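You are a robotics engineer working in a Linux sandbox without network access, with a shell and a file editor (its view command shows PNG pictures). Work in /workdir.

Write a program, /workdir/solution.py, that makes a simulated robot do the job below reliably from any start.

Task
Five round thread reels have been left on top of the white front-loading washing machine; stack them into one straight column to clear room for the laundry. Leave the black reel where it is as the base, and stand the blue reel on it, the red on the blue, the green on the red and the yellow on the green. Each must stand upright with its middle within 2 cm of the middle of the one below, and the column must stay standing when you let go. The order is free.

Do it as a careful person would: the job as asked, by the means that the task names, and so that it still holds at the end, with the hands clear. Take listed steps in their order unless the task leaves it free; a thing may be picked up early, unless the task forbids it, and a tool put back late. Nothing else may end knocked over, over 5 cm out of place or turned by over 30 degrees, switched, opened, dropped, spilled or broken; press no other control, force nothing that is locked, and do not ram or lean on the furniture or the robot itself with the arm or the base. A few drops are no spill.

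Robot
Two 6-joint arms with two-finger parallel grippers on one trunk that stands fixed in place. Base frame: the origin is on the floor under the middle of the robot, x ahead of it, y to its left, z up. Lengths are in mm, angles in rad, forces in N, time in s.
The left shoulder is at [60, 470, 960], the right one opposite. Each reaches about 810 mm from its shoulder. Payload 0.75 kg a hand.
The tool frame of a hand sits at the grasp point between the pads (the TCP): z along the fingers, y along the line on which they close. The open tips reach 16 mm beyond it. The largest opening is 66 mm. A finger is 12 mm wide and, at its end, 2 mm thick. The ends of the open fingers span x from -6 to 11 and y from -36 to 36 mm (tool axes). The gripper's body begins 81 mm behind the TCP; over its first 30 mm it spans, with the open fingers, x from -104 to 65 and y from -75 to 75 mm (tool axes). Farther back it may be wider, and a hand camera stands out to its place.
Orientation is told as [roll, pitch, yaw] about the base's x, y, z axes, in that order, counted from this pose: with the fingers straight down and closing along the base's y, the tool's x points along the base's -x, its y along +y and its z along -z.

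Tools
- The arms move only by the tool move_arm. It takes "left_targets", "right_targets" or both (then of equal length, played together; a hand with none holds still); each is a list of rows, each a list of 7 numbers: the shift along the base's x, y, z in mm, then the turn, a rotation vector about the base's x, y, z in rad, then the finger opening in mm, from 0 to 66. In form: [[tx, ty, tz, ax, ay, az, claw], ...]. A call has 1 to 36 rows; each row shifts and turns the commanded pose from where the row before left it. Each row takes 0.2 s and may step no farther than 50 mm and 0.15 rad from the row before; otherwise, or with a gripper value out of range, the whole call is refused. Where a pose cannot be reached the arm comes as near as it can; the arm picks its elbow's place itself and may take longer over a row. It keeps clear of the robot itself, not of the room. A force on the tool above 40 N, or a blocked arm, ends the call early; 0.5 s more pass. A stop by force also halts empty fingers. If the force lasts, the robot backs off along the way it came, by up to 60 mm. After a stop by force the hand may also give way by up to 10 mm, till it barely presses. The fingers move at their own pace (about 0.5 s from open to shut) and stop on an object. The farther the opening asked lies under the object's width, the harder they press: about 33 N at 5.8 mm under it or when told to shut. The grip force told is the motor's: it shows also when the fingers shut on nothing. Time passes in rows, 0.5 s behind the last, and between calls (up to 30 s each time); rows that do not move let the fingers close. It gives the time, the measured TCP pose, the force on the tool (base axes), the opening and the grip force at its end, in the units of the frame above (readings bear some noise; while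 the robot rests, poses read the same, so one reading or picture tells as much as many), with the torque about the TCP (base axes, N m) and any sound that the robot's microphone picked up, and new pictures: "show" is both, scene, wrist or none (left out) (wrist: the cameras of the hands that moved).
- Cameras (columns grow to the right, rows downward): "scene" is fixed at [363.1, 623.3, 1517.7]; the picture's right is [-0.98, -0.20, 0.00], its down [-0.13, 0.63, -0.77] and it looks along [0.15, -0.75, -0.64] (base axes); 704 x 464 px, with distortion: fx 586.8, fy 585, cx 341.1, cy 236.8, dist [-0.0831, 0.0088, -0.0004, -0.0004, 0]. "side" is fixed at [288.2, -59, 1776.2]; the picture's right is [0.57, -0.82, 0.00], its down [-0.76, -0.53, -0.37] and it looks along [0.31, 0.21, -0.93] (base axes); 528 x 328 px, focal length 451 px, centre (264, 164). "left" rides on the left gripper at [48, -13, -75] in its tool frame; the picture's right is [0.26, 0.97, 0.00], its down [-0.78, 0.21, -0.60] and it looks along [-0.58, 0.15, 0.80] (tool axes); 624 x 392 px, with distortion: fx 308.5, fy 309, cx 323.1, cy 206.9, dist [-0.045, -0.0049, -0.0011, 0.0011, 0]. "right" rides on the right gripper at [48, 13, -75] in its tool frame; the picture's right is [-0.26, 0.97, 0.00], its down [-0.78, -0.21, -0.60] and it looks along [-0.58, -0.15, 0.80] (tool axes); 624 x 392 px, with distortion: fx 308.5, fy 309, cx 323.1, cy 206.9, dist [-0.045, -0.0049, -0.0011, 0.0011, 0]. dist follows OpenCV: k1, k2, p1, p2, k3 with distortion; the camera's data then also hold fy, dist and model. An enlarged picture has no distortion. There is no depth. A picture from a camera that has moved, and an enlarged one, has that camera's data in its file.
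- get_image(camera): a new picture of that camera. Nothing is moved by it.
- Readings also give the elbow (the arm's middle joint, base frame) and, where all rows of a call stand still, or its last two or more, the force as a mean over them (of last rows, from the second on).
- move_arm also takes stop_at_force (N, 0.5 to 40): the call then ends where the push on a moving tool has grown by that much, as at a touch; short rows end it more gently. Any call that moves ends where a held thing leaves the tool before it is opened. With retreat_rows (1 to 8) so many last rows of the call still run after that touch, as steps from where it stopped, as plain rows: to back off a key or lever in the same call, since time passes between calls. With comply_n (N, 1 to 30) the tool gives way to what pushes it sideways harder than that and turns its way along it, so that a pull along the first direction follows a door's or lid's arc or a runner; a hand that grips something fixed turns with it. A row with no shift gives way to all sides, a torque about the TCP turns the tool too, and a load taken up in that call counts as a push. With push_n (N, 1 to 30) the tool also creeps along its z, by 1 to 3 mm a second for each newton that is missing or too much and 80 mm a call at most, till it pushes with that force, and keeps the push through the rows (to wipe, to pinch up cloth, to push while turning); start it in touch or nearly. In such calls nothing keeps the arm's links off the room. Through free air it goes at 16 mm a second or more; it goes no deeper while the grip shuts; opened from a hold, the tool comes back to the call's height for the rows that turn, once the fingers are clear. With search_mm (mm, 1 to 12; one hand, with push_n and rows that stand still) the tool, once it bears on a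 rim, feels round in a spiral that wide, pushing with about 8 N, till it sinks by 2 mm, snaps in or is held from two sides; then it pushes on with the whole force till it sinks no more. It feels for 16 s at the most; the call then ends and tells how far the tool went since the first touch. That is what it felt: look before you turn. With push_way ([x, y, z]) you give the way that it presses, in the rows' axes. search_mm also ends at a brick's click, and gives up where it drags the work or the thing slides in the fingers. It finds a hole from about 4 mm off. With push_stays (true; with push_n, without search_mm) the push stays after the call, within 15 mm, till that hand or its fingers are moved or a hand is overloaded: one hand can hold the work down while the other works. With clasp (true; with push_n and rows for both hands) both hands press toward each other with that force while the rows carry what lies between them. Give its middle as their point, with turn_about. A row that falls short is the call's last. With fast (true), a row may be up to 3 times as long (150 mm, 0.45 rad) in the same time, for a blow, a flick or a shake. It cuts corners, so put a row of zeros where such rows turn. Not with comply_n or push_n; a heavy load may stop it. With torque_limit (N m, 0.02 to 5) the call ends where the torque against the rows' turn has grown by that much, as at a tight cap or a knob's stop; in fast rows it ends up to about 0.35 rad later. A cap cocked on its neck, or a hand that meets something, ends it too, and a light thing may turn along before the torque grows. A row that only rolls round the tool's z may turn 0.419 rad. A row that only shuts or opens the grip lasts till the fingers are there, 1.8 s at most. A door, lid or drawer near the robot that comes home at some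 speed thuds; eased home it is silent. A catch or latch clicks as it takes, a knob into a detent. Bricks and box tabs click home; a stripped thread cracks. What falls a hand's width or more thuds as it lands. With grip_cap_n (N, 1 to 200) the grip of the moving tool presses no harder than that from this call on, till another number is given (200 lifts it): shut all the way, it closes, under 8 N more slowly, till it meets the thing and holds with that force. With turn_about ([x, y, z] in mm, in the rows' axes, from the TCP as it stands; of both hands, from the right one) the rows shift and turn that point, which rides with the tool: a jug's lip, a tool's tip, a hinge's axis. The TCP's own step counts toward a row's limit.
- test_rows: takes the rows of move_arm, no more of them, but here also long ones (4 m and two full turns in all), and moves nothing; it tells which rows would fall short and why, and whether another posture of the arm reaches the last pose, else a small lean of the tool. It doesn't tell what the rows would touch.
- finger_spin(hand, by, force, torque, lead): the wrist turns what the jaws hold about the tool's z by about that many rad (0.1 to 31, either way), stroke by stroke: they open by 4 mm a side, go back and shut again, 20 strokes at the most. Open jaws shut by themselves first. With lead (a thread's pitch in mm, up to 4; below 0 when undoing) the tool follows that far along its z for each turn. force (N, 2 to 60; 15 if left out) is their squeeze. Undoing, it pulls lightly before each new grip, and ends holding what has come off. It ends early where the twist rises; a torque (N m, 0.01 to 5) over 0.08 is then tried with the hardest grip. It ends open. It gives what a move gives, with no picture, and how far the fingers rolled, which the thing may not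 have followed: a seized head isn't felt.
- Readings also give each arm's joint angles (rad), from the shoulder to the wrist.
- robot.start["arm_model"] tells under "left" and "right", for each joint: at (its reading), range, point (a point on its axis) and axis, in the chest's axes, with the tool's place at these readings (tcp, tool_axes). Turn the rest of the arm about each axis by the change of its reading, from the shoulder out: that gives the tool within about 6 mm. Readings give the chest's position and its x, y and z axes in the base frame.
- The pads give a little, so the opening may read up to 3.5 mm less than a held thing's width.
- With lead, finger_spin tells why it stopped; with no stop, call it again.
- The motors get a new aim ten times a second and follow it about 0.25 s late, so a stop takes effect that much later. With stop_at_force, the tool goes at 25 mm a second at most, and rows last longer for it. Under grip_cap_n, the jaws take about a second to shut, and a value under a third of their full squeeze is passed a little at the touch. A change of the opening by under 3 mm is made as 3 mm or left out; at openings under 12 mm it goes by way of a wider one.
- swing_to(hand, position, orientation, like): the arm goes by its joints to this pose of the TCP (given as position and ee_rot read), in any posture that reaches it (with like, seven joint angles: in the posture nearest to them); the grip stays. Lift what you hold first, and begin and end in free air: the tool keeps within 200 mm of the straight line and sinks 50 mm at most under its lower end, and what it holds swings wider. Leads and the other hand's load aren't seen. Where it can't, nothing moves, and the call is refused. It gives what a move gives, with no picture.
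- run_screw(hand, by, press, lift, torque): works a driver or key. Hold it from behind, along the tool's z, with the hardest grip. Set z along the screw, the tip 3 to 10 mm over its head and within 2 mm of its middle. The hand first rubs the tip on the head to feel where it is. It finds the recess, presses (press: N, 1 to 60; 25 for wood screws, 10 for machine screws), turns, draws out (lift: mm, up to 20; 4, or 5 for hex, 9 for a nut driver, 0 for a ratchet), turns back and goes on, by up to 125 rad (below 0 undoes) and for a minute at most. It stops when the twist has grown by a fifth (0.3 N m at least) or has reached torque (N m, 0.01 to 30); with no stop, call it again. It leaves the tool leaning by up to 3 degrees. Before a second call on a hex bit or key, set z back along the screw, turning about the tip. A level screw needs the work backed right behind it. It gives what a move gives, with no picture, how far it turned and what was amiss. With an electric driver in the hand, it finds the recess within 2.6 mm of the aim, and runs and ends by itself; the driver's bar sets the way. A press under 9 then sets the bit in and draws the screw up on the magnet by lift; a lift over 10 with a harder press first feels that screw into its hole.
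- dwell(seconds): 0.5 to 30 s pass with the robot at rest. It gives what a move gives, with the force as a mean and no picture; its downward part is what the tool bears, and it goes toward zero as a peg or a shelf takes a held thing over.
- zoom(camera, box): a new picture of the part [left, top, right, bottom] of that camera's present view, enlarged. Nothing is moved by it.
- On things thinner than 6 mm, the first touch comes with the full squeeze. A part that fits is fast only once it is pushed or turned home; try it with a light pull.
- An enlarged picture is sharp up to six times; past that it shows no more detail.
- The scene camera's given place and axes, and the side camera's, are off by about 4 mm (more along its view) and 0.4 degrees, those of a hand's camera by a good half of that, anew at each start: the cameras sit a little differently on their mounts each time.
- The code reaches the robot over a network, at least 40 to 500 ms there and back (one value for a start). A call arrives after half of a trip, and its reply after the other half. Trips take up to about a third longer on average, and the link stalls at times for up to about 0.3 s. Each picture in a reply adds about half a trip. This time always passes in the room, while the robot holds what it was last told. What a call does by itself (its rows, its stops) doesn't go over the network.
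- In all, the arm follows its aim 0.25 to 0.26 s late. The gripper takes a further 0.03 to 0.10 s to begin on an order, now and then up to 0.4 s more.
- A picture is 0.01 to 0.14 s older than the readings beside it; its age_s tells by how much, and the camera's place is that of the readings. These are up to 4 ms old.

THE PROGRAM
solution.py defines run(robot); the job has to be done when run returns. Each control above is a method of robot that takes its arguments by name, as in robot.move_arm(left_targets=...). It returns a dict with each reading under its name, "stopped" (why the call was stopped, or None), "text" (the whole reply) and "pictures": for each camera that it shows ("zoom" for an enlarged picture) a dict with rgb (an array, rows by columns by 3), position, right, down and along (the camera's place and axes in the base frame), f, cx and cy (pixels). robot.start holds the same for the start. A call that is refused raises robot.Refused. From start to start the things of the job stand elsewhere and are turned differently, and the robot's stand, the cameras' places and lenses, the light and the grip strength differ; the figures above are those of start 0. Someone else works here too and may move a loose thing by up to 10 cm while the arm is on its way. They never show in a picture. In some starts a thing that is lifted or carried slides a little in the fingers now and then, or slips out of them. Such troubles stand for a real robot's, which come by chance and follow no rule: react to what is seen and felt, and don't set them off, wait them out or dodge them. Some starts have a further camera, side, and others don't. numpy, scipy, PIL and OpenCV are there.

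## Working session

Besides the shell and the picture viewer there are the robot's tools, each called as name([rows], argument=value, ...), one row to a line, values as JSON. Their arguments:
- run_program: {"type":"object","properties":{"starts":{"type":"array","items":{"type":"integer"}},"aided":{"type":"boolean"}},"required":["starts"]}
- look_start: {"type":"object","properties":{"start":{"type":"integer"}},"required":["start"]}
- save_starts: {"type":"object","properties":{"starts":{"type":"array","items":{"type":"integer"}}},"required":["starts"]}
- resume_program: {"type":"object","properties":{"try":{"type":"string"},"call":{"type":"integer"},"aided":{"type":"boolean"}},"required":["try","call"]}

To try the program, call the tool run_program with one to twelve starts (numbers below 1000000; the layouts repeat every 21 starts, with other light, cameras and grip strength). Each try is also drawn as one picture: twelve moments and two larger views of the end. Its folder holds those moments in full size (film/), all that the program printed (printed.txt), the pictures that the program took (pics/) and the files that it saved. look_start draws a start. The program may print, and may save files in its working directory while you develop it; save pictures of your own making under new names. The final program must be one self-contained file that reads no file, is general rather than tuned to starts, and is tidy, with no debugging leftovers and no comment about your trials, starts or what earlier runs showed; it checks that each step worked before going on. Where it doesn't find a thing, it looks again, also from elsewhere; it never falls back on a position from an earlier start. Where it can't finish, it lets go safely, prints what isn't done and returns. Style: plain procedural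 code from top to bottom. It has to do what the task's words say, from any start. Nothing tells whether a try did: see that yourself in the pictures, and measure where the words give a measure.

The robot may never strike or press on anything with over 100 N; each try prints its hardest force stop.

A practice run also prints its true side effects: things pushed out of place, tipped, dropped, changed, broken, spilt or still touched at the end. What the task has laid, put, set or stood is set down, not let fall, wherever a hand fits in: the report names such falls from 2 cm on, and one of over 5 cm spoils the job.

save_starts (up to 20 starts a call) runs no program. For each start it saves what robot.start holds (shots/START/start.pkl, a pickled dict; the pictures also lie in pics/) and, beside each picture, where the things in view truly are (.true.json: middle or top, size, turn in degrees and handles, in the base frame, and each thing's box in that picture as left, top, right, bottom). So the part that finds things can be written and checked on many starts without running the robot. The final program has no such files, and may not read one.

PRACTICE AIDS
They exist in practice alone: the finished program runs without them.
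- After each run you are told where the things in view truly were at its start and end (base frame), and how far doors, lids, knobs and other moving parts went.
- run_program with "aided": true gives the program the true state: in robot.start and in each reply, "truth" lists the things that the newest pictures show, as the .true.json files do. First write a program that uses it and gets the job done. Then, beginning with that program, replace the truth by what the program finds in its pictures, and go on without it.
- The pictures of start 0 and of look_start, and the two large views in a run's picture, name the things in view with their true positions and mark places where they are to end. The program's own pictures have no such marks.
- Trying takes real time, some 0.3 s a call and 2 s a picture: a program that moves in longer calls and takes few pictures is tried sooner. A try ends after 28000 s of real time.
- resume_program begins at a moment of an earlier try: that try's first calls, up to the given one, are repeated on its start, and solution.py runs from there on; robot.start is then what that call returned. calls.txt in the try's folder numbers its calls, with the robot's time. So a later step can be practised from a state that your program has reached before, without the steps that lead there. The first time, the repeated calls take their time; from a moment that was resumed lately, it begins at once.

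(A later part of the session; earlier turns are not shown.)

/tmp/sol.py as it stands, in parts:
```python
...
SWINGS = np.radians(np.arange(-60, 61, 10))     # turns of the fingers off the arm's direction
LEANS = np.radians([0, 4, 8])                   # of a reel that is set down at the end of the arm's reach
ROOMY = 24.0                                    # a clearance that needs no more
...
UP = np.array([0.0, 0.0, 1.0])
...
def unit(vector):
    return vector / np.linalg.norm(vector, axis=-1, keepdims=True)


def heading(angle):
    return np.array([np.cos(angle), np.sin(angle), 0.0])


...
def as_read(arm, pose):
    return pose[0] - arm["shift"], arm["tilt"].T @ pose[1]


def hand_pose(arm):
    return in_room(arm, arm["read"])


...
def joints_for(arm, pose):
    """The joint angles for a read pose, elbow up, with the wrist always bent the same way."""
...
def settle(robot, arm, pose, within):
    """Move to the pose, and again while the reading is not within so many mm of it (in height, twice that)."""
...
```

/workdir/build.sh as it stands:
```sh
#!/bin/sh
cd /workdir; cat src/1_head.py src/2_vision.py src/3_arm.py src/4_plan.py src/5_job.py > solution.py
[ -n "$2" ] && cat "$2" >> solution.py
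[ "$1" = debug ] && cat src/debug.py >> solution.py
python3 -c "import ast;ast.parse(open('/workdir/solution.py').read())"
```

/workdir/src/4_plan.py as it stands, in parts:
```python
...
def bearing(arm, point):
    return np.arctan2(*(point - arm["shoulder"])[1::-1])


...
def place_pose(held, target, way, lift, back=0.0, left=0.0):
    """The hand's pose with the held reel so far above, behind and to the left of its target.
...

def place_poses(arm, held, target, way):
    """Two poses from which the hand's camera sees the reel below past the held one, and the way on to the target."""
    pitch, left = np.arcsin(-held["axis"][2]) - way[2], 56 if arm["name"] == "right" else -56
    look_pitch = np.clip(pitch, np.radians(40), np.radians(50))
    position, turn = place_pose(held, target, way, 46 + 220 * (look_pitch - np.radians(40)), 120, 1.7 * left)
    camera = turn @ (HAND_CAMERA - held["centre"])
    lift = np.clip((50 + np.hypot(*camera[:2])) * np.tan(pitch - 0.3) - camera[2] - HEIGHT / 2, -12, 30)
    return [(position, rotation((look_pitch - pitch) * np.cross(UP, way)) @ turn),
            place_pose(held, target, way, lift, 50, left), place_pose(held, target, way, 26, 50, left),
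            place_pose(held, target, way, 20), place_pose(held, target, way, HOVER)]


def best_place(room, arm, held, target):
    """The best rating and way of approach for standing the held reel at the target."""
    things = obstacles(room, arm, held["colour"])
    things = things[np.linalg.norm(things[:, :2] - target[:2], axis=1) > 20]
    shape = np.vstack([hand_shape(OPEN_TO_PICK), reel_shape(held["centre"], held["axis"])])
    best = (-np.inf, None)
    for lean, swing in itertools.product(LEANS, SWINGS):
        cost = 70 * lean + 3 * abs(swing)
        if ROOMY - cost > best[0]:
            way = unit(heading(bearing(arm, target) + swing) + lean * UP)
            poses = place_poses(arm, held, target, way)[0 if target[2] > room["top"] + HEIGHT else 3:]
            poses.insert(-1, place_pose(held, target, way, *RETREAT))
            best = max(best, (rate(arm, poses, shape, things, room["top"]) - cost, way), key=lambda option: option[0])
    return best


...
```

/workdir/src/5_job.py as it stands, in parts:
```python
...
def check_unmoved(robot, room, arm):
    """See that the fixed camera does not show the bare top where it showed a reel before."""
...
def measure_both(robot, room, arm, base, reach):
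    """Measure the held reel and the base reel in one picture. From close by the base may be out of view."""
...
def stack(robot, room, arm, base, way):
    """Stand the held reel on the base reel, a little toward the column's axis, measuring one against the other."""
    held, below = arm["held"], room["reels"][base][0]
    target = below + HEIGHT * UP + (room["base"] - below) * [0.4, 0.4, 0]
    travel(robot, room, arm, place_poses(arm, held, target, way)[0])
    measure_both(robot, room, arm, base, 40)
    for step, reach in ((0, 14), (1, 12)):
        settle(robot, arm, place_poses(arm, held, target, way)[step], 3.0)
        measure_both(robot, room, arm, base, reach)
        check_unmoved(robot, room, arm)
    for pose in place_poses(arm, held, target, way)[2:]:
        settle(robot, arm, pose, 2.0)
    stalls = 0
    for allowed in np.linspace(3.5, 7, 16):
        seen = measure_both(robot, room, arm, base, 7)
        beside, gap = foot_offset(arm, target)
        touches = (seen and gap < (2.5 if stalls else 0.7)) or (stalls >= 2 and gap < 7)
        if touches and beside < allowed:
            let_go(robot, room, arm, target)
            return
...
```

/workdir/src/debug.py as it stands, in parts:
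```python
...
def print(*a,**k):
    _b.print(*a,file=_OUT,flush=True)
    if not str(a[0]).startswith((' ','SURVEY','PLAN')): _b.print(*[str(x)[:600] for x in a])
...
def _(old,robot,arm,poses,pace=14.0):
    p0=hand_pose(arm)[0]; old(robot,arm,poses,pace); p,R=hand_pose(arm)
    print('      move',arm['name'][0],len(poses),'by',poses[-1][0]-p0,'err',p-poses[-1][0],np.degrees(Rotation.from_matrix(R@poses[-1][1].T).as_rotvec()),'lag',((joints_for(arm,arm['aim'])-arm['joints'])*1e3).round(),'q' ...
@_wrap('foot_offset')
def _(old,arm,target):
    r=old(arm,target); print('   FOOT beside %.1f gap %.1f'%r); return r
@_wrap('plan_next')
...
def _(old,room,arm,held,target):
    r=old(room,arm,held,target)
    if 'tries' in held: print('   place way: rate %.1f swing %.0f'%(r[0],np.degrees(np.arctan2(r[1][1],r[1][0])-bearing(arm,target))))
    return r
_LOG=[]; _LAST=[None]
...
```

```bash
cd /workdir && python3 - <<'EOF'
import re
def sub(f,a,b):
    s=open(f).read(); assert s.count(a)==1,(f,a,s.count(a)); open(f,'w').write(s.replace(a,b))
sub('src/1_head.py','LEANS = np.radians([0, 4, 8])                   # of','LEANS = np.radians(np.arange(0, 15, 2))         # of')
sub('src/4_plan.py','''def place_poses(arm, held, target, way):''','''def leaning_way(arm, held, target, way):
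    """The way, rising no more than the arm needs to get the reel over its target unstretched."""
    for lean in LEANS:
        way = unit(unit(way * [1, 1, 0]) + np.tan(lean) * UP)
        if joints_for(arm, as_read(arm, place_pose(held, target, way, 20)))[2] > 0.42:
            break
    return way


def place_poses(arm, held, target, way):''')
sub('src/4_plan.py','''    for lean, swing in itertools.product(LEANS, SWINGS):
        cost = 70 * lean + 3 * abs(swing)
        if ROOMY - cost > best[0]:
            way = unit(heading(bearing(arm, target) + swing) + lean * UP)
''','''    for swing in sorted(SWINGS, key=abs):
        way = leaning_way(arm, held, target, heading(bearing(arm, target) + swing))
        cost = 70 * way[2] + 3 * abs(swing)
        if ROOMY - cost > best[0]:
''')
sub('src/5_job.py','''    """Stand the held reel on the base reel, a little toward the column's axis, measuring one against the other."""''',
'''    """Stand the held reel on the base reel, a little toward the column's axis, measuring one against the other.
    The hand's correction drifts as it closes in, so half of its last change is added for the rest of the way."""''')
sub('src/5_job.py','''        settle(robot, arm, place_poses(arm, held, target, way)[step], 3.0)
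        measure_both(robot, room, arm, base, reach)
        check_unmoved(robot, room, arm)
    for pose in place_poses(arm, held, target, way)[2:]:
''','''        shift, way = arm["shift"], leaning_way(arm, held, target, way)
        settle(robot, arm, place_poses(arm, held, target, way)[step], 3.0)
        measure_both(robot, room, arm, base, reach)
        check_unmoved(robot, room, arm)
    arm["shift"] = arm["shift"] + np.clip((arm["shift"] - shift) / 2, -5, 5)
    way = leaning_way(arm, held, target, way)
    for pose in place_poses(arm, held, target, way)[2:]:
''')
sub('src/debug.py',"""    if 'tries' in held: print('   place way: rate %.1f swing %.0f'%(r[0],np.degrees(np.arctan2(r[1][1],r[1][0])-bearing(arm,target))))
""","""    if 'tries' in held: print('   place way: rate %.1f'%r[0], 'none' if r[1] is None else 'swing %.0f lean %.0f'%(np.degrees(np.arctan2(r[1][1],r[1][0])-bearing(arm,target)),np.degrees(np.arcsin(r[1][2]))))
""")
sub('src/debug.py',"""r=old(arm,target); print('   FOOT beside %.1f gap %.1f'%r); return r""",
"""r=old(arm,target); print('   FOOT beside %.1f gap %.1f lean %.1f'%(*r,np.degrees(np.arccos((hand_pose(arm)[1]@arm['held']['axis'])[2])))); return r""")
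sub('src/debug.py',"'q',arm['joints'][1:],","'q',np.array2string(arm['joints'][1:],precision=2),")
EOF
./build.sh && cp solution.py /tmp/sol.py && cat /tmp/p.py && time python3 /tmp/p.py plain 1 7 20 10 14
```

```text
exec(open('/tmp/g.py').read().split("if __name__")[0])
exec(open('/tmp/sol.py').read())
mode=sys.argv[1]
for i in [int(a) for a in sys.argv[2:]] or range(21):
    rng=np.random.default_rng(i); seed=i; i%=21
    s=pickle.load(open(f'shots/{i}/start.pkl','rb')); T=truth(i)
    arms=[new_arm(s,n) for n in ('left','right')]
    room={'arms':arms,'top':850,'reels':{n:(T[n]+[0,0,.5],UP) for n in ORDER},'base':T['black']+[0,0,.5],'corks':[(T['cork'],18)],'ground':Delaunay([T[n][:2] for n in ORDER])}
    out='';t0=time.time()
    if mode!='plain':
        for a in arms: a['shift']=rng.normal(size=3)*6; a['tilt']=rotation(np.radians(rng.normal(size=3)*[3.5,2,0]))
    if mode=='moved':
        c=ORDER[rng.integers(1,5)]
        while True:
            p=room['reels'][c][0]+rng.uniform(40,100)*heading(rng.uniform(0,7))
            if 470<p[0]<720 and all(np.linalg.norm((p-T[n])[:2])>45 for n in T if n!=c): break
        room['reels'][c]=(p,UP); out='[%s %s]'%(c,p[:2].round())
    lv=1
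    for k in range(12):
        try: r,poses,arm,c,spot=plan_next(room,lv)
        except Setback as e: out+=' FAIL '+str(e); break
        z=poses[-1][1][:,2]
        out+=' %s:%s p%.0f s%.0f r%.0f%s'%(c[0],arm['name'][0],np.degrees(np.arcsin(-z[2])),np.degrees(np.arctan2(z[1],z[0])-bearing(arm,poses[-1][0])),r,' |' if spot is None else ' ->%s'%spot[:2])
        room['reels'][c]=(place_in_column(room,lv) if spot is None else spot,UP)
        lv+=spot is None
        if lv==5: break
    print(seed,out,'%.0fs'%(time.time()-t0),flush=True)
1  b:l p45 s-30 r22 | r:l p40 s10 r18 | g:l p35 s-30 r20 | y:r p40 s-0 r9 ->[570. -45.] y:l p30 s20 r17 | 6s
7  b:l p40 s-30 r18 | r:r p35 s-50 r18 | g:l p30 s-30 r15 | y:r p30 s30 r9 | 5s
20  b:l p45 s-30 r11 ->[570.  45.] b:r p35 s-20 r18 | r:r p50 s10 r9 ->[570.   0.] r:r p30 s-30 r16 | g:l p45 s0 r5 ->[570.  45.] g:r p30 s-20 r12 | y:r p25 s20 r3 | 23s
10  b:l p45 s-30 r22 | r:r p45 s-30 r15 ->[555.   0.] r:l p45 s10 r23 | g:l p40 s-40 r14 | y:r p45 s-0 r14 ->[555.   0.] y:l p40 s20 r21 | 10s
14  b:l p45 s-30 r15 ->[540.   0.] b:r p50 s0 r23 | r:r p55 s10 r18 | g:l p45 s-10 r15 ->[540.   0.] g:r p45 s-10 r22 | y:r p30 s40 r8 | 14s
real	0m59.645s
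user	1m0.159s
sys	0m0.072s
```

```bash
cd /workdir && ./build.sh debug
```

```text
(no output)
```

run_program(starts=[1,20,7,2,4,6,9,11])

```text
start 1: the program ran to its end; ended at 1201 s after 571 calls; force stops 0; side effects: reel5 tipped; picture: runs/012_start1/film.png
truly, at the start (base frame, mm): thread reel middle [540.0, 211.0, 877.0], turned -92.0 degrees; thread reel middle [603.0, 50.0, 877.0], turned 122.0 degrees; thread reel middle [559.0, -60.0, 877.0], turned -93.0 degrees; thread reel middle [652.0, 199.0, 877.0], turned 152.0 degrees; thread reel middle [664.0, -45.0, 877.0], turned 5.0 degrees; cork middle [480.0, -130.0, 865.0], turned -90.0 degrees; washing machine program dial middle [372.0, -25.0, 776.0], turned to 0.0 degrees (shut 0.0, open 315.0); washing machine power button middle [380.0, -180.0, 760.0], slid to -0.0 (shut 0.0, open 2.0); washing machine start button middle [380.0, -285.0, 760.0], slid to -0.0 (shut 0.0, open 2.0); washing machine soap drawer middle [463.0, 155.0, 770.0], slid to 0.0 (shut 0.0, open 200.0)
truly, at the end (base frame, mm): thread reel middle [606.0, 51.0, 932.0], turned -73.0 degrees; thread reel middle [604.0, 50.0, 877.0], turned 122.0 degrees; thread reel middle [609.0, 51.0, 987.0], turned -101.0 degrees; thread reel middle [611.0, 51.0, 1042.0], turned 131.0 degrees; thread reel middle [615.0, 46.0, 1097.0], turned -28.0 degrees; cork middle [480.0, -130.0, 865.0], turned -90.0 degrees; washing machine program dial middle [372.0, -25.0, 776.0], turned to 0.0 degrees (shut 0.0, open 315.0); washing machine power button middle [380.0, -180.0, 760.0], slid to -0.0 (shut 0.0, open 2.0); washing machine start button middle [380.0, -285.0, 760.0], slid to -0.0 (shut 0.0, open 2.0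); washing machine soap drawer middle [463.0, 155.0, 770.0], slid to 0.0 (shut 0.0, open 200.0)
truly, parts that move: washing machine program dial turns from 0 (shut) to 315 (open) degrees: 0 at the start, 0 to 0 on the way, 0 at the end; washing machine power button slides from 0 (shut) to 2 (open) mm: -0 at the start, -0 to -0 on the way, -0 at the end; washing machine start button slides from 0 (shut) to 2 (open) mm: -0 at the start, -0 to -0 on the way, -0 at the end; washing machine soap drawer slides from 0 (shut) to 200 (open) mm: 0 at the start, 0 to 0 on the way, 0 at the end; spin dryer lid turns from 0 (shut) to 92 (open) degrees: -0 at the start, -0 to -0 on the way, -0 at the end; spin dryer lock lever turns from 0 (shut) to 60 (open) degrees: -0 at the start, -0 to -0 on the way, -0 at the end; spin dryer power switch turns from 0 (shut) to 60 (open) degrees: -0 at the start, -0 to -0 on the way, -0 at the end; left bleach cupboard door turns from 0 (shut) to 110 (open) degrees: 0 at the start, 0 to 0 on the way, 0 at the end
the left arm does not reach that pose
!!! call 356 t 721.0 None ['heard: thud']
the left arm does not reach that pose
the green reel is not where it was
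the green reel is not where it was
done: the five reels stand in one column

start 20: the program ran to its end; ended at 833 s after 399 calls; force stops 0; side effects: reel13 tipped; reel13 was dropped, not set down; picture: runs/012_start20/film.png
truly, at the start (base frame, mm): thread reel middle [562.0, 168.0, 877.0], turned -173.0 degrees; thread reel middle [642.0, -32.0, 877.0], turned 107.0 degrees; thread reel middle [574.0, -97.0, 877.0], turned 49.0 degrees; thread reel middle [709.0, 159.0, 877.0], turned -85.0 degrees; thread reel middle [690.0, -83.0, 877.0], turned 2.0 degrees; cork middle [530.0, -148.0, 865.0], turned -90.0 degrees; washing machine program dial middle [422.0, 25.0, 776.0], turned to 0.0 degrees (shut 0.0, open 315.0); washing machine power button middle [430.0, -130.0, 760.0], slid to -0.0 (shut 0.0, open 2.0); washing machine soap drawer middle [513.0, 206.0, 770.0], slid to 0.0 (shut 0.0, open 200.0); washing machine start button middle [430.0, -235.0, 760.0], slid to -0.0 (shut 0.0, open 2.0)
truly, at the end (base frame, mm): thread reel middle [643.0, -31.0, 932.0], turned -170.0 degrees; thread reel middle [642.0, -32.0, 877.0], turned 107.0 degrees; thread reel middle [645.0, -30.0, 987.0], turned 51.0 degrees; thread reel middle [732.0, -15.0, 877.0], turned -51.0 degrees; thread reel middle [690.0, -83.0, 877.0], turned 2.0 degrees; cork middle [530.0, -148.0, 865.0], turned -90.0 degrees; washing machine program dial middle [422.0, 25.0, 776.0], turned to 0.0 degrees (shut 0.0, open 315.0); washing machine power button middle [430.0, -130.0, 760.0], slid to -0.0 (shut 0.0, open 2.0); washing machine soap drawer middle [513.0, 206.0, 770.0], slid to 0.0 (shut 0.0, open 200.0); washing machine start button middle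 [430.0, -235.0, 760.0], slid to -0.0 (shut 0.0, open 2.0)
truly, parts that move: washing machine program dial turns from 0 (shut) to 315 (open) degrees: 0 at the start, 0 to 0 on the way, 0 at the end; washing machine power button slides from 0 (shut) to 2 (open) mm: -0 at the start, -0 to -0 on the way, -0 at the end; washing machine soap drawer slides from 0 (shut) to 200 (open) mm: 0 at the start, 0 to 0 on the way, 0 at the end; washing machine start button slides from 0 (shut) to 2 (open) mm: -0 at the start, -0 to -0 on the way, -0 at the end; washing machine door turns from 0 (shut) to 130 (open) degrees: 0 at the start, 0 to 0 on the way, 0 at the end
!!! call 305 t 658.7 None ['heard: thud']
no clear grasp reaches the green reel
no clear grasp reaches the green reel
no clear grasp reaches the green reel
no clear grasp reaches the green reel
no clear grasp reaches the green reel
no clear grasp reaches the green reel
no clear grasp reaches the green reel
no clear grasp reaches the green reel
no clear grasp reaches the green reel
no clear grasp reaches the green reel
no clear grasp reaches the green reel
no clear grasp reaches the green reel
no clear grasp reaches the green reel
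no clear grasp reaches the green reel
not done; these reels are not in the column: green, yellow

start 7: the program ran to its end; ended at 624 s after 297 calls; force stops 0; side effects: none; picture: runs/012_start7/film.png
truly, at the start (base frame, mm): thread reel middle [519.0, 114.0, 877.0], turned -74.0 degrees; thread reel middle [602.0, -3.0, 877.0], turned -70.0 degrees; thread reel middle [533.0, -128.0, 877.0], turned 74.0 degrees; thread reel middle [655.0, 108.0, 877.0], turned 53.0 degrees; thread reel middle [648.0, -162.0, 877.0], turned 151.0 degrees; cork middle [480.0, -207.0, 865.0], turned -90.0 degrees; washing machine program dial middle [372.0, -125.0, 776.0], turned to 0.0 degrees (shut 0.0, open 315.0); washing machine soap drawer middle [463.0, 55.0, 770.0], slid to 0.0 (shut 0.0, open 200.0); washing machine power button middle [380.0, -280.0, 760.0], slid to -0.0 (shut 0.0, open 2.0)
truly, at the end (base frame, mm): thread reel middle [601.0, -4.0, 932.0], turned -54.0 degrees; thread reel middle [605.0, -6.0, 877.0], turned -70.0 degrees; thread reel middle [603.0, -4.0, 987.0], turned 147.0 degrees; thread reel middle [606.0, -2.0, 1042.0], turned 20.0 degrees; thread reel middle [612.0, 1.0, 1097.0], turned 146.0 degrees; cork middle [480.0, -207.0, 865.0], turned -90.0 degrees; washing machine program dial middle [372.0, -125.0, 776.0], turned to 0.0 degrees (shut 0.0, open 315.0); washing machine soap drawer middle [463.0, 55.0, 770.0], slid to 0.0 (shut 0.0, open 200.0); washing machine power button middle [380.0, -280.0, 760.0], slid to -0.0 (shut 0.0, open 2.0); washing machine start button middle [380.0, -385.0, 760.0], slid to -0.0 (shut 0.0, open 2.0)
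truly, parts that move: washing machine program dial turns from 0 (shut) to 315 (open) degrees: 0 at the start, 0 to 0 on the way, 0 at the end; washing machine soap drawer slides from 0 (shut) to 200 (open) mm: 0 at the start, 0 to 0 on the way, 0 at the end; washing machine power button slides from 0 (shut) to 2 (open) mm: -0 at the start, -0 to -0 on the way, -0 at the end; spin dryer lid turns from 0 (shut) to 92 (open) degrees: -0 at the start, -0 to -0 on the way, -0 at the end; spin dryer lock lever turns from 0 (shut) to 60 (open) degrees: -0 at the start, -0 to -0 on the way, -0 at the end; washing machine start button slides from 0 (shut) to 2 (open) mm: -0 at the start, -0 to -0 on the way, -0 at the end; spin dryer power switch turns from 0 (shut) to 60 (open) degrees: -0 at the start, -0 to -0 on the way, -0 at the end; extractor shutter lever turns from 0 (shut) to 60 (open) degrees: -0 at the start, -0 to -0 on the way, -0 at the end
done: the five reels stand in one column

start 2: the program ran to its end; ended at 554 s after 287 calls; force stops 0; side effects: none; picture: runs/012_start2/film.png
truly, at the start (base frame, mm): thread reel middle [521.0, 165.0, 877.0], turned 89.0 degrees; thread reel middle [586.0, 77.0, 877.0], turned -37.0 degrees; thread reel middle [519.0, -65.0, 877.0], turned 66.0 degrees; thread reel middle [650.0, 153.0, 877.0], turned -73.0 degrees; thread reel middle [650.0, -61.0, 877.0], turned -82.0 degrees; cork middle [480.0, -158.0, 865.0], turned -90.0 degrees; washing machine program dial middle [372.0, -75.0, 776.0], turned to 0.0 degrees (shut 0.0, open 315.0); washing machine power button middle [380.0, -230.0, 760.0], slid to -0.0 (shut 0.0, open 2.0); washing machine soap drawer middle [463.0, 105.0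, 770.0], slid to 0.0 (shut 0.0, open 200.0)
truly, at the end (base frame, mm): thread reel middle [588.0, 75.0, 932.0], turned 128.0 degrees; thread reel middle [586.0, 77.0, 877.0], turned -37.0 degrees; thread reel middle [587.0, 74.0, 987.0], turned 78.0 degrees; thread reel middle [585.0, 78.0, 1042.0], turned -61.0 degrees; thread reel middle [590.0, 77.0, 1097.0], turned -94.0 degrees; cork middle [480.0, -158.0, 865.0], turned -90.0 degrees; washing machine program dial middle [372.0, -75.0, 776.0], turned to 0.0 degrees (shut 0.0, open 315.0); washing machine power button middle [380.0, -230.0, 760.0], slid to -0.0 (shut 0.0, open 2.0); washing machine soap drawer middle [463.0, 105.0, 770.0], slid to 0.0 (shut 0.0, open 200.0)
truly, parts that move: washing machine program dial turns from 0 (shut) to 315 (open) degrees: 0 at the start, 0 to 0 on the way, 0 at the end; washing machine power button slides from 0 (shut) to 2 (open) mm: -0 at the start, -0 to -0 on the way, -0 at the end; washing machine soap drawer slides from 0 (shut) to 200 (open) mm: 0 at the start, 0 to 0 on the way, 0 at the end; spin dryer lid turns from 0 (shut) to 92 (open) degrees: -0 at the start, -0 to -0 on the way, -0 at the end; spin dryer lock lever turns from 0 (shut) to 60 (open) degrees: -0 at the start, -0 to -0 on the way, -0 at the end; spin dryer power switch turns from 0 (shut) to 60 (open) degrees: -0 at the start, -0 to -0 on the way, -0 at the end
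done: the five reels stand in one column

start 4: the program ran to its end; ended at 410 s after 213 calls; force stops 0; side effects: none; picture: runs/012_start4/film.png
truly, at the start (base frame, mm): thread reel middle [487.0, 111.0, 877.0], turned 65.0 degrees; thread reel middle [542.0, 34.0, 877.0], turned -104.0 degrees; thread reel middle [483.0, -156.0, 877.0], turned 44.0 degrees; thread reel middle [590.0, 139.0, 877.0], turned -75.0 degrees; thread reel middle [604.0, -168.0, 877.0], turned -24.0 degrees; cork middle [415.0, -250.0, 865.0], turned -90.0 degrees; washing machine program dial middle [372.0, -25.0, 776.0], turned to 0.0 degrees (shut 0.0, open 315.0); washing machine power button middle [380.0, -180.0, 760.0], slid to -0.0 (shut 0.0, open 2.0); washing machine start button middle [380.0, -285.0, 760.0], slid to -0.0 (shut 0.0, open 2.0); washing machine soap drawer middle [463.0, 155.0, 770.0], slid to 0.0 (shut 0.0, open 200.0)
truly, at the end (base frame, mm): thread reel middle [543.0, 33.0, 932.0], turned 73.0 degrees; thread reel middle [542.0, 34.0, 877.0], turned -104.0 degrees; thread reel middle [542.0, 33.0, 987.0], turned 95.0 degrees; thread reel middle [541.0, 33.0, 1042.0], turned -107.0 degrees; thread reel middle [542.0, 33.0, 1097.0], turned 15.0 degrees; cork middle [415.0, -250.0, 865.0], turned -90.0 degrees; washing machine program dial middle [372.0, -25.0, 776.0], turned to 0.0 degrees (shut 0.0, open 315.0); washing machine power button middle [380.0, -180.0, 760.0], slid to -0.0 (shut 0.0, open 2.0); washing machine start button middle [380.0, -285.0, 760.0], slid to -0.0 (shut 0.0, open 2.0); washing machine soap drawer middle [463.0, 155.0, 770.0], slid to 0.0 (shut 0.0, open 200.0)
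truly, parts that move: washing machine program dial turns from 0 (shut) to 315 (open) degrees: 0 at the start, 0 to 0 on the way, 0 at the end; washing machine power button slides from 0 (shut) to 2 (open) mm: -0 at the start, -0 to -0 on the way, -0 at the end; washing machine start button slides from 0 (shut) to 2 (open) mm: -0 at the start, -0 to -0 on the way, -0 at the end; washing machine soap drawer slides from 0 (shut) to 200 (open) mm: 0 at the start, 0 to 0 on the way, 0 at the end; spin dryer lid turns from 0 (shut) to 92 (open) degrees: -0 at the start, -0 to -0 on the way, -0 at the end; extractor fan power switch turns from 0 (shut) to 60 (open) degrees: -0 at the start, -0 to -0 on the way, -0 at the end
done: the five reels stand in one column

start 6: the program ran to its end; ended at 544 s after 246 calls; force stops 0; side effects: none; picture: runs/012_start6/film.png
truly, at the start (base frame, mm): thread reel middle [534.0, 39.0, 877.0], turned 175.0 degrees; thread reel middle [605.0, -11.0, 877.0], turned 158.0 degrees; thread reel middle [542.0, -107.0, 877.0], turned -19.0 degrees; thread reel middle [634.0, 63.0, 877.0], turned 102.0 degrees; thread reel middle [640.0, -131.0, 877.0], turned -164.0 degrees; cork middle [480.0, -249.0, 865.0], turned -90.0 degrees; washing machine program dial middle [372.0, -75.0, 776.0], turned to 0.0 degrees (shut 0.0, open 315.0); washing machine power button middle [380.0, -230.0, 760.0], slid to -0.0 (shut 0.0, open 2.0); washing machine start button middle [380.0, -335.0, 760.0], slid to -0.0 (shut 0.0, open 2.0); washing machine soap drawer middle [463.0, 106.0, 770.0], slid to 0.0 (shut 0.0, open 200.0)
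truly, at the end (base frame, mm): thread reel middle [606.0, -10.0, 932.0], turned 179.0 degrees; thread reel middle [605.0, -11.0, 877.0], turned 158.0 degrees; thread reel middle [607.0, -9.0, 987.0], turned -5.0 degrees; thread reel middle [606.0, -21.0, 1042.0], turned 124.0 degrees; thread reel middle [609.0, -15.0, 1097.0], turned -133.0 degrees; cork middle [480.0, -249.0, 865.0], turned -90.0 degrees; washing machine program dial middle [372.0, -75.0, 776.0], turned to 0.0 degrees (shut 0.0, open 315.0); washing machine power button middle [380.0, -230.0, 760.0], slid to -0.0 (shut 0.0, open 2.0); washing machine soap drawer middle [463.0, 106.0, 770.0], slid to 0.0 (shut 0.0, open 200.0); washing machine start button middle [380.0, -335.0, 760.0], slid to -0.0 (shut 0.0, open 2.0)
truly, parts that move: washing machine program dial turns from 0 (shut) to 315 (open) degrees: 0 at the start, 0 to 0 on the way, 0 at the end; washing machine power button slides from 0 (shut) to 2 (open) mm: -0 at the start, -0 to -0 on the way, -0 at the end; washing machine start button slides from 0 (shut) to 2 (open) mm: -0 at the start, -0 to -0 on the way, -0 at the end; washing machine soap drawer slides from 0 (shut) to 200 (open) mm: 0 at the start, 0 to 0 on the way, 0 at the end; spin dryer lid turns from 0 (shut) to 92 (open) degrees: -0 at the start, -0 to -0 on the way, -0 at the end; extractor shutter lever turns from 0 (shut) to 60 (open) degrees: -0 at the start, -0 to -0 on the way, -0 at the end
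the red reel is not where it was
done: the five reels stand in one column

start 9: the program ran to its end; ended at 560 s after 263 calls; force stops 0; side effects: none; picture: runs/012_start9/film.png
truly, at the start (base frame, mm): thread reel middle [526.0, 75.0, 877.0], turned 10.0 degrees; thread reel middle [586.0, -94.0, 877.0], turned 173.0 degrees; thread reel middle [533.0, -168.0, 877.0], turned 121.0 degrees; thread reel middle [641.0, 104.0, 877.0], turned -147.0 degrees; thread reel middle [656.0, -167.0, 877.0], turned 75.0 degrees; washing machine program dial middle [372.0, -125.0, 776.0], turned to 0.0 degrees (shut 0.0, open 315.0); cork middle [480.0, -296.0, 865.0], turned -90.0 degrees; washing machine power button middle [380.0, -280.0, 760.0], slid to -0.0 (shut 0.0, open 2.0); washing machine soap drawer middle [463.0, 55.0, 770.0], slid to 0.0 (shut 0.0, open 200.0); washing machine start button middle [380.0, -385.0, 760.0], slid to -0.0 (shut 0.0, open 2.0)
truly, at the end (base frame, mm): thread reel middle [586.0, -95.0, 932.0], turned -14.0 degrees; thread reel middle [586.0, -94.0, 877.0], turned 173.0 degrees; thread reel middle [585.0, -95.0, 987.0], turned 152.0 degrees; thread reel middle [583.0, -95.0, 1042.0], turned -149.0 degrees; thread reel middle [586.0, -94.0, 1097.0], turned 62.0 degrees; washing machine program dial middle [372.0, -125.0, 776.0], turned to 0.0 degrees (shut 0.0, open 315.0); cork middle [480.0, -296.0, 865.0], turned -90.0 degrees; washing machine power button middle [380.0, -280.0, 760.0], slid to -0.0 (shut 0.0, open 2.0); washing machine soap drawer middle [463.0, 55.0, 770.0], slid to 0.0 (shut 0.0, open 200.0); washing machine start button middle [380.0, -385.0, 760.0], slid to -0.0 (shut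 0.0, open 2.0)
truly, parts that move: washing machine program dial turns from 0 (shut) to 315 (open) degrees: 0 at the start, 0 to 0 on the way, 0 at the end; washing machine power button slides from 0 (shut) to 2 (open) mm: -0 at the start, -0 to -0 on the way, -0 at the end; washing machine soap drawer slides from 0 (shut) to 200 (open) mm: 0 at the start, 0 to 0 on the way, 0 at the end; washing machine start button slides from 0 (shut) to 2 (open) mm: -0 at the start, -0 to -0 on the way, -0 at the end; spin dryer lid turns from 0 (shut) to 92 (open) degrees: -0 at the start, -0 to -0 on the way, -0 at the end; spin dryer power switch turns from 0 (shut) to 60 (open) degrees: -0 at the start, -0 to -0 on the way, -0 at the end; extractor shutter lever turns from 0 (shut) to 60 (open) degrees: -0 at the start, -0 to -0 on the way, -0 at the end
done: the five reels stand in one column

start 11: the program ran to its end; ended at 567 s after 261 calls; force stops 0; side effects: none; picture: runs/012_start11/film.png
truly, at the start (base frame, mm): thread reel middle [505.0, 157.0, 877.0], turned -129.0 degrees; thread reel middle [581.0, 66.0, 877.0], turned 16.0 degrees; thread reel middle [521.0, -57.0, 877.0], turned 88.0 degrees; thread reel middle [632.0, 178.0, 877.0], turned 54.0 degrees; thread reel middle [627.0, -48.0, 877.0], turned -12.0 degrees; cork middle [480.0, -175.0, 865.0], turned -90.0 degrees; washing machine program dial middle [372.0, -75.0, 776.0], turned to 0.0 degrees (shut 0.0, open 315.0); washing machine soap drawer middle [463.0, 105.0, 770.0], slid to 0.0 (shut 0.0, open 200.0); washing machine power button middle [380.0, -230.0, 760.0], slid to -0.0 (shut 0.0, open 2.0); washing machine start button middle [380.0, -335.0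, 760.0], slid to -0.0 (shut 0.0, open 2.0)
truly, at the end (base frame, mm): thread reel middle [582.0, 66.0, 932.0], turned -102.0 degrees; thread reel middle [581.0, 66.0, 877.0], turned 16.0 degrees; thread reel middle [585.0, 64.0, 987.0], turned 106.0 degrees; thread reel middle [582.0, 63.0, 1042.0], turned 22.0 degrees; thread reel middle [584.0, 61.0, 1097.0], turned 8.0 degrees; cork middle [480.0, -175.0, 865.0], turned -90.0 degrees; washing machine program dial middle [372.0, -75.0, 776.0], turned to 0.0 degrees (shut 0.0, open 315.0); washing machine soap drawer middle [463.0, 105.0, 770.0], slid to 0.0 (shut 0.0, open 200.0); washing machine power button middle [380.0, -230.0, 760.0], slid to -0.0 (shut 0.0, open 2.0); washing machine start button middle [380.0, -335.0, 760.0], slid to -0.0 (shut 0.0, open 2.0)
truly, parts that move: washing machine program dial turns from 0 (shut) to 315 (open) degrees: 0 at the start, 0 to 0 on the way, 0 at the end; washing machine soap drawer slides from 0 (shut) to 200 (open) mm: 0 at the start, 0 to 0 on the way, 0 at the end; washing machine power button slides from 0 (shut) to 2 (open) mm: -0 at the start, -0 to -0 on the way, -0 at the end; washing machine start button slides from 0 (shut) to 2 (open) mm: -0 at the start, -0 to -0 on the way, -0 at the end; spin dryer lid turns from 0 (shut) to 92 (open) degrees: -0 at the start, -0 to -0 on the way, -0 at the end; spin dryer lock lever turns from 0 (shut) to 60 (open) degrees: -0 at the start, -0 to -0 on the way, -0 at the end; spin dryer power switch turns from 0 (shut) to 60 (open) degrees: -0 at the start, -0 to -0 on the way, -0 at the end
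done: the five reels stand in one column
```

```bash
cd /workdir && awk '/PLAN yellow/{c++} c>=2' runs/012_start1/log.txt | cut -c1-230 | sed -n 18,75p
```

```text
   held #102 q0.75 v1.00 [ 3.2 -0.7 -0.5] pitch 30.3 roll 0.6 open 29.4
   place way: rate 16.7 swing 0 lean 0
      move l 1 by [-66.3  64.4 205. ] err [-0.9  1.2 -4.6] [ 0.3  0.4 -0. ] lag [ -2.  36. -25.  -1.   6.   3.] q [ 1.07  0.93  0.3   0.94 -0.29] F 8 t 510.3
   held #103 q0.65 v1.00 [ 2.6 -0.4 -1.5] pitch 30.1 roll 1.2 open 29.4
   reg green 40 True #104 q0.73 v1.00 dshift [-32.4  14.4 -17.7] shift [-35.8  22.3 -10.6] tilt [-6.1 -9.5 -0.5]
the left arm does not reach that pose
      move l 1 by [-156.4  132.7  -10.7] err [0.2 0.9 0. ] [ 0.2  0.1 -0.4] lag [ -2.  23.  -0.   0.  -8. -10.] q [ 1.26  1.01 -0.    1.84 -0.86] F 19 t 515.1
SURVEY top 853.1 {'black': [608.9, 60.5, 880.6], 'blue': [610.0, 60.1, 935.6], 'red': [611.8, 58.7, 990.6], 'green': [611.4, 58.2, 1045.6]} [([486.0, -123.0, 868.0], 18.0)]
   place way: rate -inf none
   place way: rate -10.7 swing 0 lean 12
      move l 1 by [ 279.7 -227.4 -159.4] err [-2.5  0.  -4.3] [ 0.2  0.5 -0. ] lag [  2.   3. -19.  -0.  -2.   4.] q [ 0.51  0.68 -0.04  0.35  0.02] F 14 t 532.8
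   held #110 q0.62 v1.00 [ 3.8 -0.6 -2.5] pitch 28.1 roll 0.0 open 28.5
      move l 1 by [ 21.1 -18.5 -40.7] err [-1.7 -0.2 -5.4] [ 0.4  0.  -0.2] lag [  1.   7. -17.   6.   4.  -9.] q [ 0.33  0.49 -0.09  0.31  0.05] F 6 t 540.5
      move l 1 by [1.7 0.2 5.4] err [-2.   0.7 -7.9] [ 0.5  0.4 -0.3] lag [  1.  41. -25.  24.   8. -25.] q [ 0.33  0.5  -0.1   0.31  0.07] F 37 t 541.8
      move l 1 by [ 2.  -0.7  7.9] err [ 0.5  1.  -1.5] [0.3 0.2 0.2] lag [ -1.  44. -21.   9.  -0. -10.] q [ 0.32  0.48 -0.07  0.33  0.03] F 14 t 543.4
   held #111 q0.66 v1.00 [ 3.1 -0.6 -2.5] pitch 28.0 roll 0.1 open 28.5
      move l 1 by [ -0.6  -0.9 -11.2] err [-1.2 -0.9 -5.1] [ 0.4  0.6 -0.2] lag [ -0.  16.  11.   9. -19.  -8.] q [ 0.3   0.49 -0.1   0.3   0.06] F 12 t 545.3
      move l 1 by [1.2 0.9 5.1] err [-0.8 -0.2 -8.3] [ 0.1  0.2 -0.1] lag [ 1. 32. -8.  8. -5. -7.] q [ 0.3   0.51 -0.1   0.27  0.06] F 27 t 547.4
      move l 1 by [0.8 0.2 8.3] err [ -1.5   1.3 -10.7] [0.7 0.9 0.1] lag [ -0.  49. -15.   3.  -2.   1.] q [ 0.31  0.51 -0.09  0.29  0.05] F 16 t 549.0
      move l 1 by [ 1.5 -1.3 10.7] err [-1.   0.9 -7.8] [0.6 0.5 0. ] lag [  0.  55. -21.  -1.  -6.   3.] q [ 0.31  0.5  -0.08  0.29  0.05] F 9 t 550.5
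      move l 1 by [ 0.   0.  -2.5] err [-1.7  1.  -3. ] [ 0.4  0.4 -0.1] lag [  0.   1. -15.   5.  -6.  -5.] q [ 0.31  0.52 -0.09  0.28  0.06] F 5 t 552.0
      move l 1 by [ 0.   0.  -2.5] err [ 0.4  0.2 -0.4] [ 0.1 -0.1  0.1] lag [ -0.   3. -13.   1.  -6.  -2.] q [ 0.3   0.52 -0.09  0.28  0.06] F 5 t 553.5
      move l 1 by [ 0.   0.  -2.5] err [-0.1  0.1  0.1] [0. 0. 0.] lag [ -0.   2. -13.   1.  -7.  -2.] q [ 0.3   0.52 -0.09  0.27  0.06] F 7 t 555.0
      move l 1 by [ 0.   0.  -2.5] err [-0.4  0.  -4.5] [ 0.1  0.3 -0. ] lag [ -0.   9. -11.   6.  -8.  -5.] q [ 0.29  0.52 -0.1   0.27  0.06] F 21 t 556.6
      move l 1 by [ 0.   0.  -2.5] err [0.4 0.1 0.8] [ 0.1 -0.1 -0. ] lag [ -0.   9.  -8.   5. -11.  -6.] q [ 0.29  0.52 -0.1   0.27  0.07] F 19 t 558.1
      move l 1 by [ 0.   0.  -2.5] err [-0.2 -0.6  0.3] [-0.1 -0.1  0.1] lag [ 2. 10. -7. -6. -9.  7.] q [ 0.28  0.52 -0.09  0.26  0.06] F 15 t 559.7
      move l 1 by [ 0.   0.  -2.5] err [0.2 0.2 0.6] [ 0.1 -0.1 -0.1] lag [ -1.   9.  -7.   2. -11.  -4.] q [ 0.28  0.52 -0.1   0.26  0.07] F 17 t 561.2
      move l 1 by [ 0.   0.  -2.5] err [ 0.4 -0.3  2.2] [-0.3 -0.4 -0. ] lag [-0.  5. -8.  6. -1. -8.] q [ 0.28  0.53 -0.11  0.24  0.07] F 17 t 562.7
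      move l 1 by [ 0.   0.  -2.5] err [ 0.1 -0.1  2.5] [-0.1 -0.1 -0. ] lag [ 0.  1. -5.  5. -1. -8.] q [ 0.28  0.53 -0.11  0.24  0.08] F 15 t 564.2
      move l 1 by [-33.7  34.1  80. ] err [-0.6  0.2 -9. ] [ 0.6  0.6 -0. ] lag [ 0. 35. -1.  1. -7. -3.] q [ 0.6   0.92 -0.14  0.19  0.11] F 20 t 577.3
      move l 1 by [-261.5  208.1  184.1] err [-2.5  0.8  4.9] [-0.7 -0.5 -0.2] lag [ 3.  8. -2.  1. -3.  1.] q [ 1.28  1.01 -0.    1.83 -0.87] F 13 t 583.4
SURVEY top 853.1 {'black': [609.3, 60.8, 880.6], 'blue': [611.1, 60.9, 935.6], 'red': [613.5, 59.8, 990.6], 'green': [614.4, 59.8, 1045.6], 'yellow': [598.1, -58.0, 880.6]} [([486.0, -120.0, 868.0], 18.0)]
PLAN yellow right pitch 20 swing 50 direct rate -16.4 cpu 2.9
      move r 1 by [307.1 -77.4 -74.4] err [-0.1 -0.2 -4.1] [-0.3  0.5 -0.1] lag [-0. 13. -3.  5. -8. -5.] q [ 0.67  0.7   0.71  1.28 -1.34] F 18 t 603.2
   reg yellow 45 True #117 q0.83 v1.00 dshift [-1.8  4.5  4. ] shift [ 8.4 10.9  1.9] tilt [-0.7  1.6 -0. ]
      move r 1 by [ 1.9 -4.3  0.1] err [-0.1  0.8  0.9] [ 0.1 -0.2  0.3] lag [-1. 24.  4.  5. -7. -2.] q [ 0.66  0.7   0.72  1.29 -1.35] F 9 t 605.6
   reg yellow 14 True #118 q0.88 v1.00 dshift [-0.1 -0.6 -0.1] shift [ 8.4 10.3  1.8] tilt [-0.5  1.7 -0. ]
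      move r 1 by [  2.   41.3 -74.6] err [-0.8  1.4 -2.5] [-0.7  0.3  0.3] lag [ -5.  10.   7.  17.  -4. -14.] q [ 0.51  0.94  1.37  1.13 -1.92] F 6 t 610.9
   reg yellow 12 True #119 q0.98 v0.88 dshift [0.6 1.6 3.1] shift [ 9.  11.9  4.9] tilt [-0.2  1.  -0. ]
      move r 1 by [  1.8  34.5 -14.3] err [-0.8 -1.  -6.2] [-0.5  0.8  0.1] lag [  1.  15.  -2.  11.  -7. -10.] q [ 0.43  0.85  1.38  1.08 -1.88] F 22 t 615.6
      move r 1 by [0.8 1.  6.2] err [-0.3  1.8 -6.1] [-0.1  0.1 -0.2] lag [-4. 32. -2.  4.  7. -1.] q [ 0.43  0.85  1.39  1.07 -1.9 ] F 11 t 617.5
      move r 1 by [ 0.3 -1.8  6.1] err [-1.1  1.1 -7.8] [-0.8  0.4 -0.1] lag [ -5.  48. -11.   7.  11.  -2.] q [ 0.43  0.85  1.38  1.07 -1.89] F 10 t 618.9
      move r 1 by [ 1.1 -1.1  7.8] err [ 0.5 -1.2 -1.2] [-0.3  0.1  0.4] lag [-3. 54.  1. 13.  3. -8.] q [ 0.43  0.84  1.38  1.09 -1.88] F 7 t 620.2
   reg yellow 8 True #120 q0.89 v1.00 dshift [ 0.6 -0.2 -1. ] shift [ 9.6 11.7  3.9] tilt [-0.   1.1 -0. ]
      move r 1 by [ 0.  24.9 -6.3] err [ 0.3 -1.1 -3.8] [-0.3  0.2 -0.1] lag [ 1. 11. -4.  7. -4. -2.] q [ 0.38  0.78  1.38  1.05 -1.85] F 16 t 623.9
      move r 1 by [-0.3  1.1  3.8] err [ 0.6 -1.  -4.3] [-0.4  0.5 -0.1] lag [  2.  31.   2.   8.  -3. -10.] q [ 0.38  0.77  1.38  1.05 -1.84] F 10 t 625.8
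      move r 1 by [-0.6  1.   4.3] err [ 0.4 -0.8 -4.3] [-0.6  0.3 -0.1] lag [  1.  29.   4.  12.  -3. -10.] q [ 0.38  0.77  1.37  1.04 -1.85] F 6 t 627.7
      move r 1 by [-0.4  0.8  4.3] err [-0.1 -0.3 -5.9] [-0.2  0.4 -0.4] lag [-1. 29. -7.  7.  2. -4.] q [ 0.38  0.78  1.39  1.04 -1.86] F 13 t 629.6
   reg yellow 6 True #121 q0.91 v1.00 dshift [0.9 0.2 0. ] shift [10.4 11.9  3.9] tilt [-0.1  1.1 -0. ]
      move r 1 by [-0.7  0.1  5.9] err [-0.8 -0.4 -8. ] [-0.8  0.5 -0.1] lag [-1. 31. -7.  9.  4. -3.] q [ 0.38  0.79  1.38  1.04 -1.86] F 19 t 632.0
      move r 1 by [0.8 0.4 8. ] err [-0.2  0.3 -4.9] [-0.5  0.4 -0. ] lag [-3. 48. -4. 10.  5. -8.] q [ 0.38  0.78  1.38  1.04 -1.85] F 7 t 633.5
      move r 1 by [ 0.2 -0.3  4.9] err [ 0.1  0.3 -2.9] [ 0.  -0.  -0.3] lag [-1. 26. -5.  3.  1. -0.] q [ 0.39  0.79  1.39  1.04 -1.87] F 12 t 635.4
   reg yellow 6 True #122 q0.86 v1.00 dshift [-0.5 -0.2 -0.3] shift [10.  11.7  3.6] tilt [-0.   1.1 -0. ]
      move r 2 by [ -2.2 -61.1  60.6] err [ -0.7   0.8 -11.8] [-0.8  1.2  0. ] lag [ -3.  41.   3.  12.  -3. -12.] q [ 0.55  0.94  1.34  1.14 -1.84] F 22 t 646.0
   held #123 q0.65 v1.00 [12.5  3.   3.2] pitch 19.4 roll 0.2 open 29.1
   place way: rate -3.0 swing 20 lean 14
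      move r 1 by [-121.9  104.   220.9] err [ 1.7  0.5 -4.3] [-0.4  0.5 -0.1] lag [  3.  50.  -2.  -1. -12.  -2.] q [ 1.02  0.83  0.35  0.94 -0.46] F 7 t 650.4
   held #124 q0.76 v1.00 [11.6  3.   1.2] pitch 18.8 roll -0.1 open 28.8
```

```bash
cd /workdir && grep -n -B32 -A8 'thud' runs/012_start20/log.txt | cut -c1-230
```

```text
228-      move r 1 by [ 20.4   6.7 -10.4] err [-1.8  0.4 -3. ] [-0.3  0.   0.2] lag [ -2.   8. -10.   5.  -5.  -4.] q [ 0.4   0.79 -1.35  0.48  1.44] F 11 t 583.5
229-      move r 1 by [ 1.8 -0.4  3. ] err [-1.7  0.4 -3.6] [-0.3  0.4  0.2] lag [ -3.  43. -10.  -6.  -1.   5.] q [ 0.4   0.79 -1.33  0.48  1.43] F 5 t 585.0
230-      move r 1 by [ 1.7 -0.4  3.6] err [ 0.5  0.2 -0.5] [ 0.5 -0.   0. ] lag [ -1.  44. -12.   9.   4. -16.] q [ 0.4   0.79 -1.35  0.48  1.45] F 17 t 586.6
231-   reg green 6 True #104 q0.76 v1.00 dshift [0.4 1.  0.5] shift [2.6 2.5 4.5] tilt [ 5.4  2.7 -0.1]
232-      move r 2 by [-54.4 -26.5  61.1] err [ 0.9 -0.2 -5.9] [-0.2  0.3 -0.3] lag [ 1. 34.  4. -2. -8. -4.] q [ 0.69  1.13 -1.44  0.52  1.58] F 11 t 603.1
233-   held #105 q0.79 v1.00 [ 7.3 -1.5  1.2] pitch 27.2 roll 0.1 open 30.0
234-   place way: rate 15.9 swing 0 lean 0
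235-      move r 1 by [-22.5 -46.9 155.2] err [-0.5  0.7 -8.2] [-0.5  0.4 -0. ] lag [ -4.  47. -19.   8.   6.  -9.] q [ 0.97  0.94 -0.34  0.81  0.32] F 9 t 607.8
236-   held #106 q0.79 v1.00 [ 6.5 -1.7  0.8] pitch 27.3 roll 0.1 open 30.0
237-   reg red 40 True #107 q0.92 v1.00 dshift [-20.1 -13.7  -4.8] shift [-17.5 -11.1  -0.4] tilt [ 6.  -1.7  0.1]
238-      move r 1 by [14.8  9.  15.2] err [-0.6  0.5 -2.6] [-0.2  0.1  0.2] lag [ -1.   7. -10.  -3.  -3.   4.] q [ 0.86  0.7  -0.24  0.97  0.24] F 17 t 614.9
239-   held #108 q0.77 v1.00 [ 6.6 -2.   0.9] pitch 27.5 roll 0.1 open 29.8
240-   reg red 14 True #109 q0.91 v1.00 dshift [-1.4  1.8  2.3] shift [-19.   -9.3   1.9] tilt [ 5.3 -1.7  0.1]
241-      move r 1 by [ 81.4   8.3 -57.2] err [-0.7  0.  -0.4] [ 0.   0.1 -0.2] lag [ -3.   5.  -3.  24.  -8. -27.] q [ 0.77  0.99 -0.77  0.19  0.75] F 7 t 621.7
242-   held #110 q0.76 v1.00 [ 9.1 -1.8  3.3] pitch 28.6 roll -0.0 open 29.8
243-   reg red 12 True #111 q0.66 v0.77 dshift [-1.1  5.8  3.4] shift [-20.1  -3.5   5.3] tilt [ 6.  -0.8  0.1]
244-      move r 1 by [ 2.4 -8.9 35.6] err [  1.8  -0.4 -11.6] [-0.4  0.8 -0.2] lag [ -2.  53. -15.  12.   6. -16.] q [ 0.79  0.9  -0.39  0.33  0.35] F 9 t 626.6
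245-      move r 1 by [-1.8  0.4 11.6] err [-0.2 -1.5 -0.3] [-0.5  0.3  0. ] lag [  3.  51. -14.  -3.  -5.   3.] q [ 0.81  0.89 -0.37  0.35  0.31] F 7 t 628.3
246-      move r 1 by [ 73.7 -13.4  -5.7] err [-0.   0.1 -5.7] [-0.6  0.5  0. ] lag [ -1.  11.  -5.   1. -12.   1.] q [ 0.55  0.47 -0.05  0.49 -0.03] F 19 t 641.3
247-      move r 1 by [ 0.  -0.1  5.7] err [0.9 1.2 1.1] [ 0.1 -0.3  0.3] lag [  1.  47.   6. -10. -13.  13.] q [ 0.55  0.45 -0.04  0.49 -0.04] F 10 t 642.7
248-      move r 1 by [ -0.9  -1.2 -13.1] err [ 2.3 -0.9 -4.1] [-0.3 -0.  -0.2] lag [ 2. 32.  4.  5. -3. -2.] q [ 0.55  0.51 -0.06  0.44 -0.02] F 24 t 645.2
249-      move r 1 by [-2.3  0.9  4.1] err [ 2.1 -1.  -4.3] [-0.2 -0.2 -0.2] lag [ 2. 29. -4.  8.  5. -4.] q [ 0.56  0.52 -0.06  0.43 -0.02] F 23 t 647.3
250-      move r 1 by [-2.1  1.   4.3] err [ 1.3 -1.3 -4.3] [-0.4  0.2 -0.3] lag [  2.  44. -10.  16.   2. -11.] q [ 0.56  0.52 -0.07  0.44 -0.01] F 6 t 648.8
251-      move r 1 by [-1.3  1.3  4.3] err [-0.   0.9 -2.6] [0.2 0.3 0.2] lag [ 3. 49. -9.  1. -2. -2.] q [ 0.56  0.52 -0.04  0.44 -0.03] F 13 t 650.3
252-   held #112 q0.80 v1.00 [12.8 -2.   6.5] pitch 27.9 roll -0.1 open 29.8
253-   FOOT beside 2.1 gap 1.0 lean 9.2
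254-      move r 1 by [ 0.   0.  -2.5] err [-0.1  0.2  3.2] [ 0.1 -0.1  0.1] lag [ -0.  23.   9.  -5. -13.   4.] q [ 0.56  0.52 -0.04  0.44 -0.04] F 13 t 653.5
255-   held #113 q0.84 v1.00 [13.7 -2.1  6.3] pitch 27.7 roll -0.1 open 29.8
256-   FOOT beside 1.8 gap 0.9 lean 9.1
257-      move r 1 by [ 0.   0.  -2.5] err [0.1 0.4 3.3] [ 0.2 -0.1  0.1] lag [  0.  24.  12.  -9. -13.   6.] q [ 0.56  0.51 -0.03  0.44 -0.04] F 14 t 656.6
258-   held #114 q0.81 v1.00 [14.5 -2.   6.8] pitch 27.9 roll -0.1 open 29.8
259-   FOOT beside 2.7 gap 0.7 lean 9.4
260:!!! call 305 t 658.7 None ['heard: thud']
261-      move r 1 by [-38.2 -29.1  80. ] err [ 3.8 -0.5 -8.6] [-0.5  0.6 -0.3] lag [ 3. 38.  5.  5. -7. -6.] q [ 0.78  0.68 -0.03  0.51 -0.05] F 24 t 667.0
262-      move r 1 by [-344.8   -9.1  -48.8] err [ 2.2 -0.8  1.3] [ 0.3 -0.1 -0.2] lag [ 5. 21.  2. -1. -4.  2.] q [1.   0.79 0.   1.79 1.06] F 16 t 672.7
263-SURVEY top 854.4 {'black': [642.4, -32.6, 881.9], 'blue': [643.7, -32.4, 936.9], 'red': [645.6, -31.8, 991.9], 'green': [731.9, -15.8, 881.9], 'yellow': [689.8, -83.5, 881.9]} [([528.0, -147.0, 869.0], 18.0)]
264-no clear grasp reaches the green reel
265-SURVEY top 854.4 {'black': [642.4, -32.6, 881.9], 'blue': [643.7, -32.4, 936.9], 'red': [645.6, -31.8, 991.9], 'green': [731.9, -15.8, 881.9], 'yellow': [689.8, -83.5, 881.9]} [([528.0, -147.0, 869.0], 18.0)]
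266-no clear grasp reaches the green reel
267-SURVEY top 854.4 {'black': [642.4, -32.6, 881.9], 'blue': [643.7, -32.4, 936.9], 'red': [645.6, -31.8, 991.9], 'green': [731.9, -15.7, 881.9], 'yellow': [689.8, -83.5, 881.9]} [([528.0, -147.0, 869.0], 18.0)]
268-no clear grasp reaches the green reel
```

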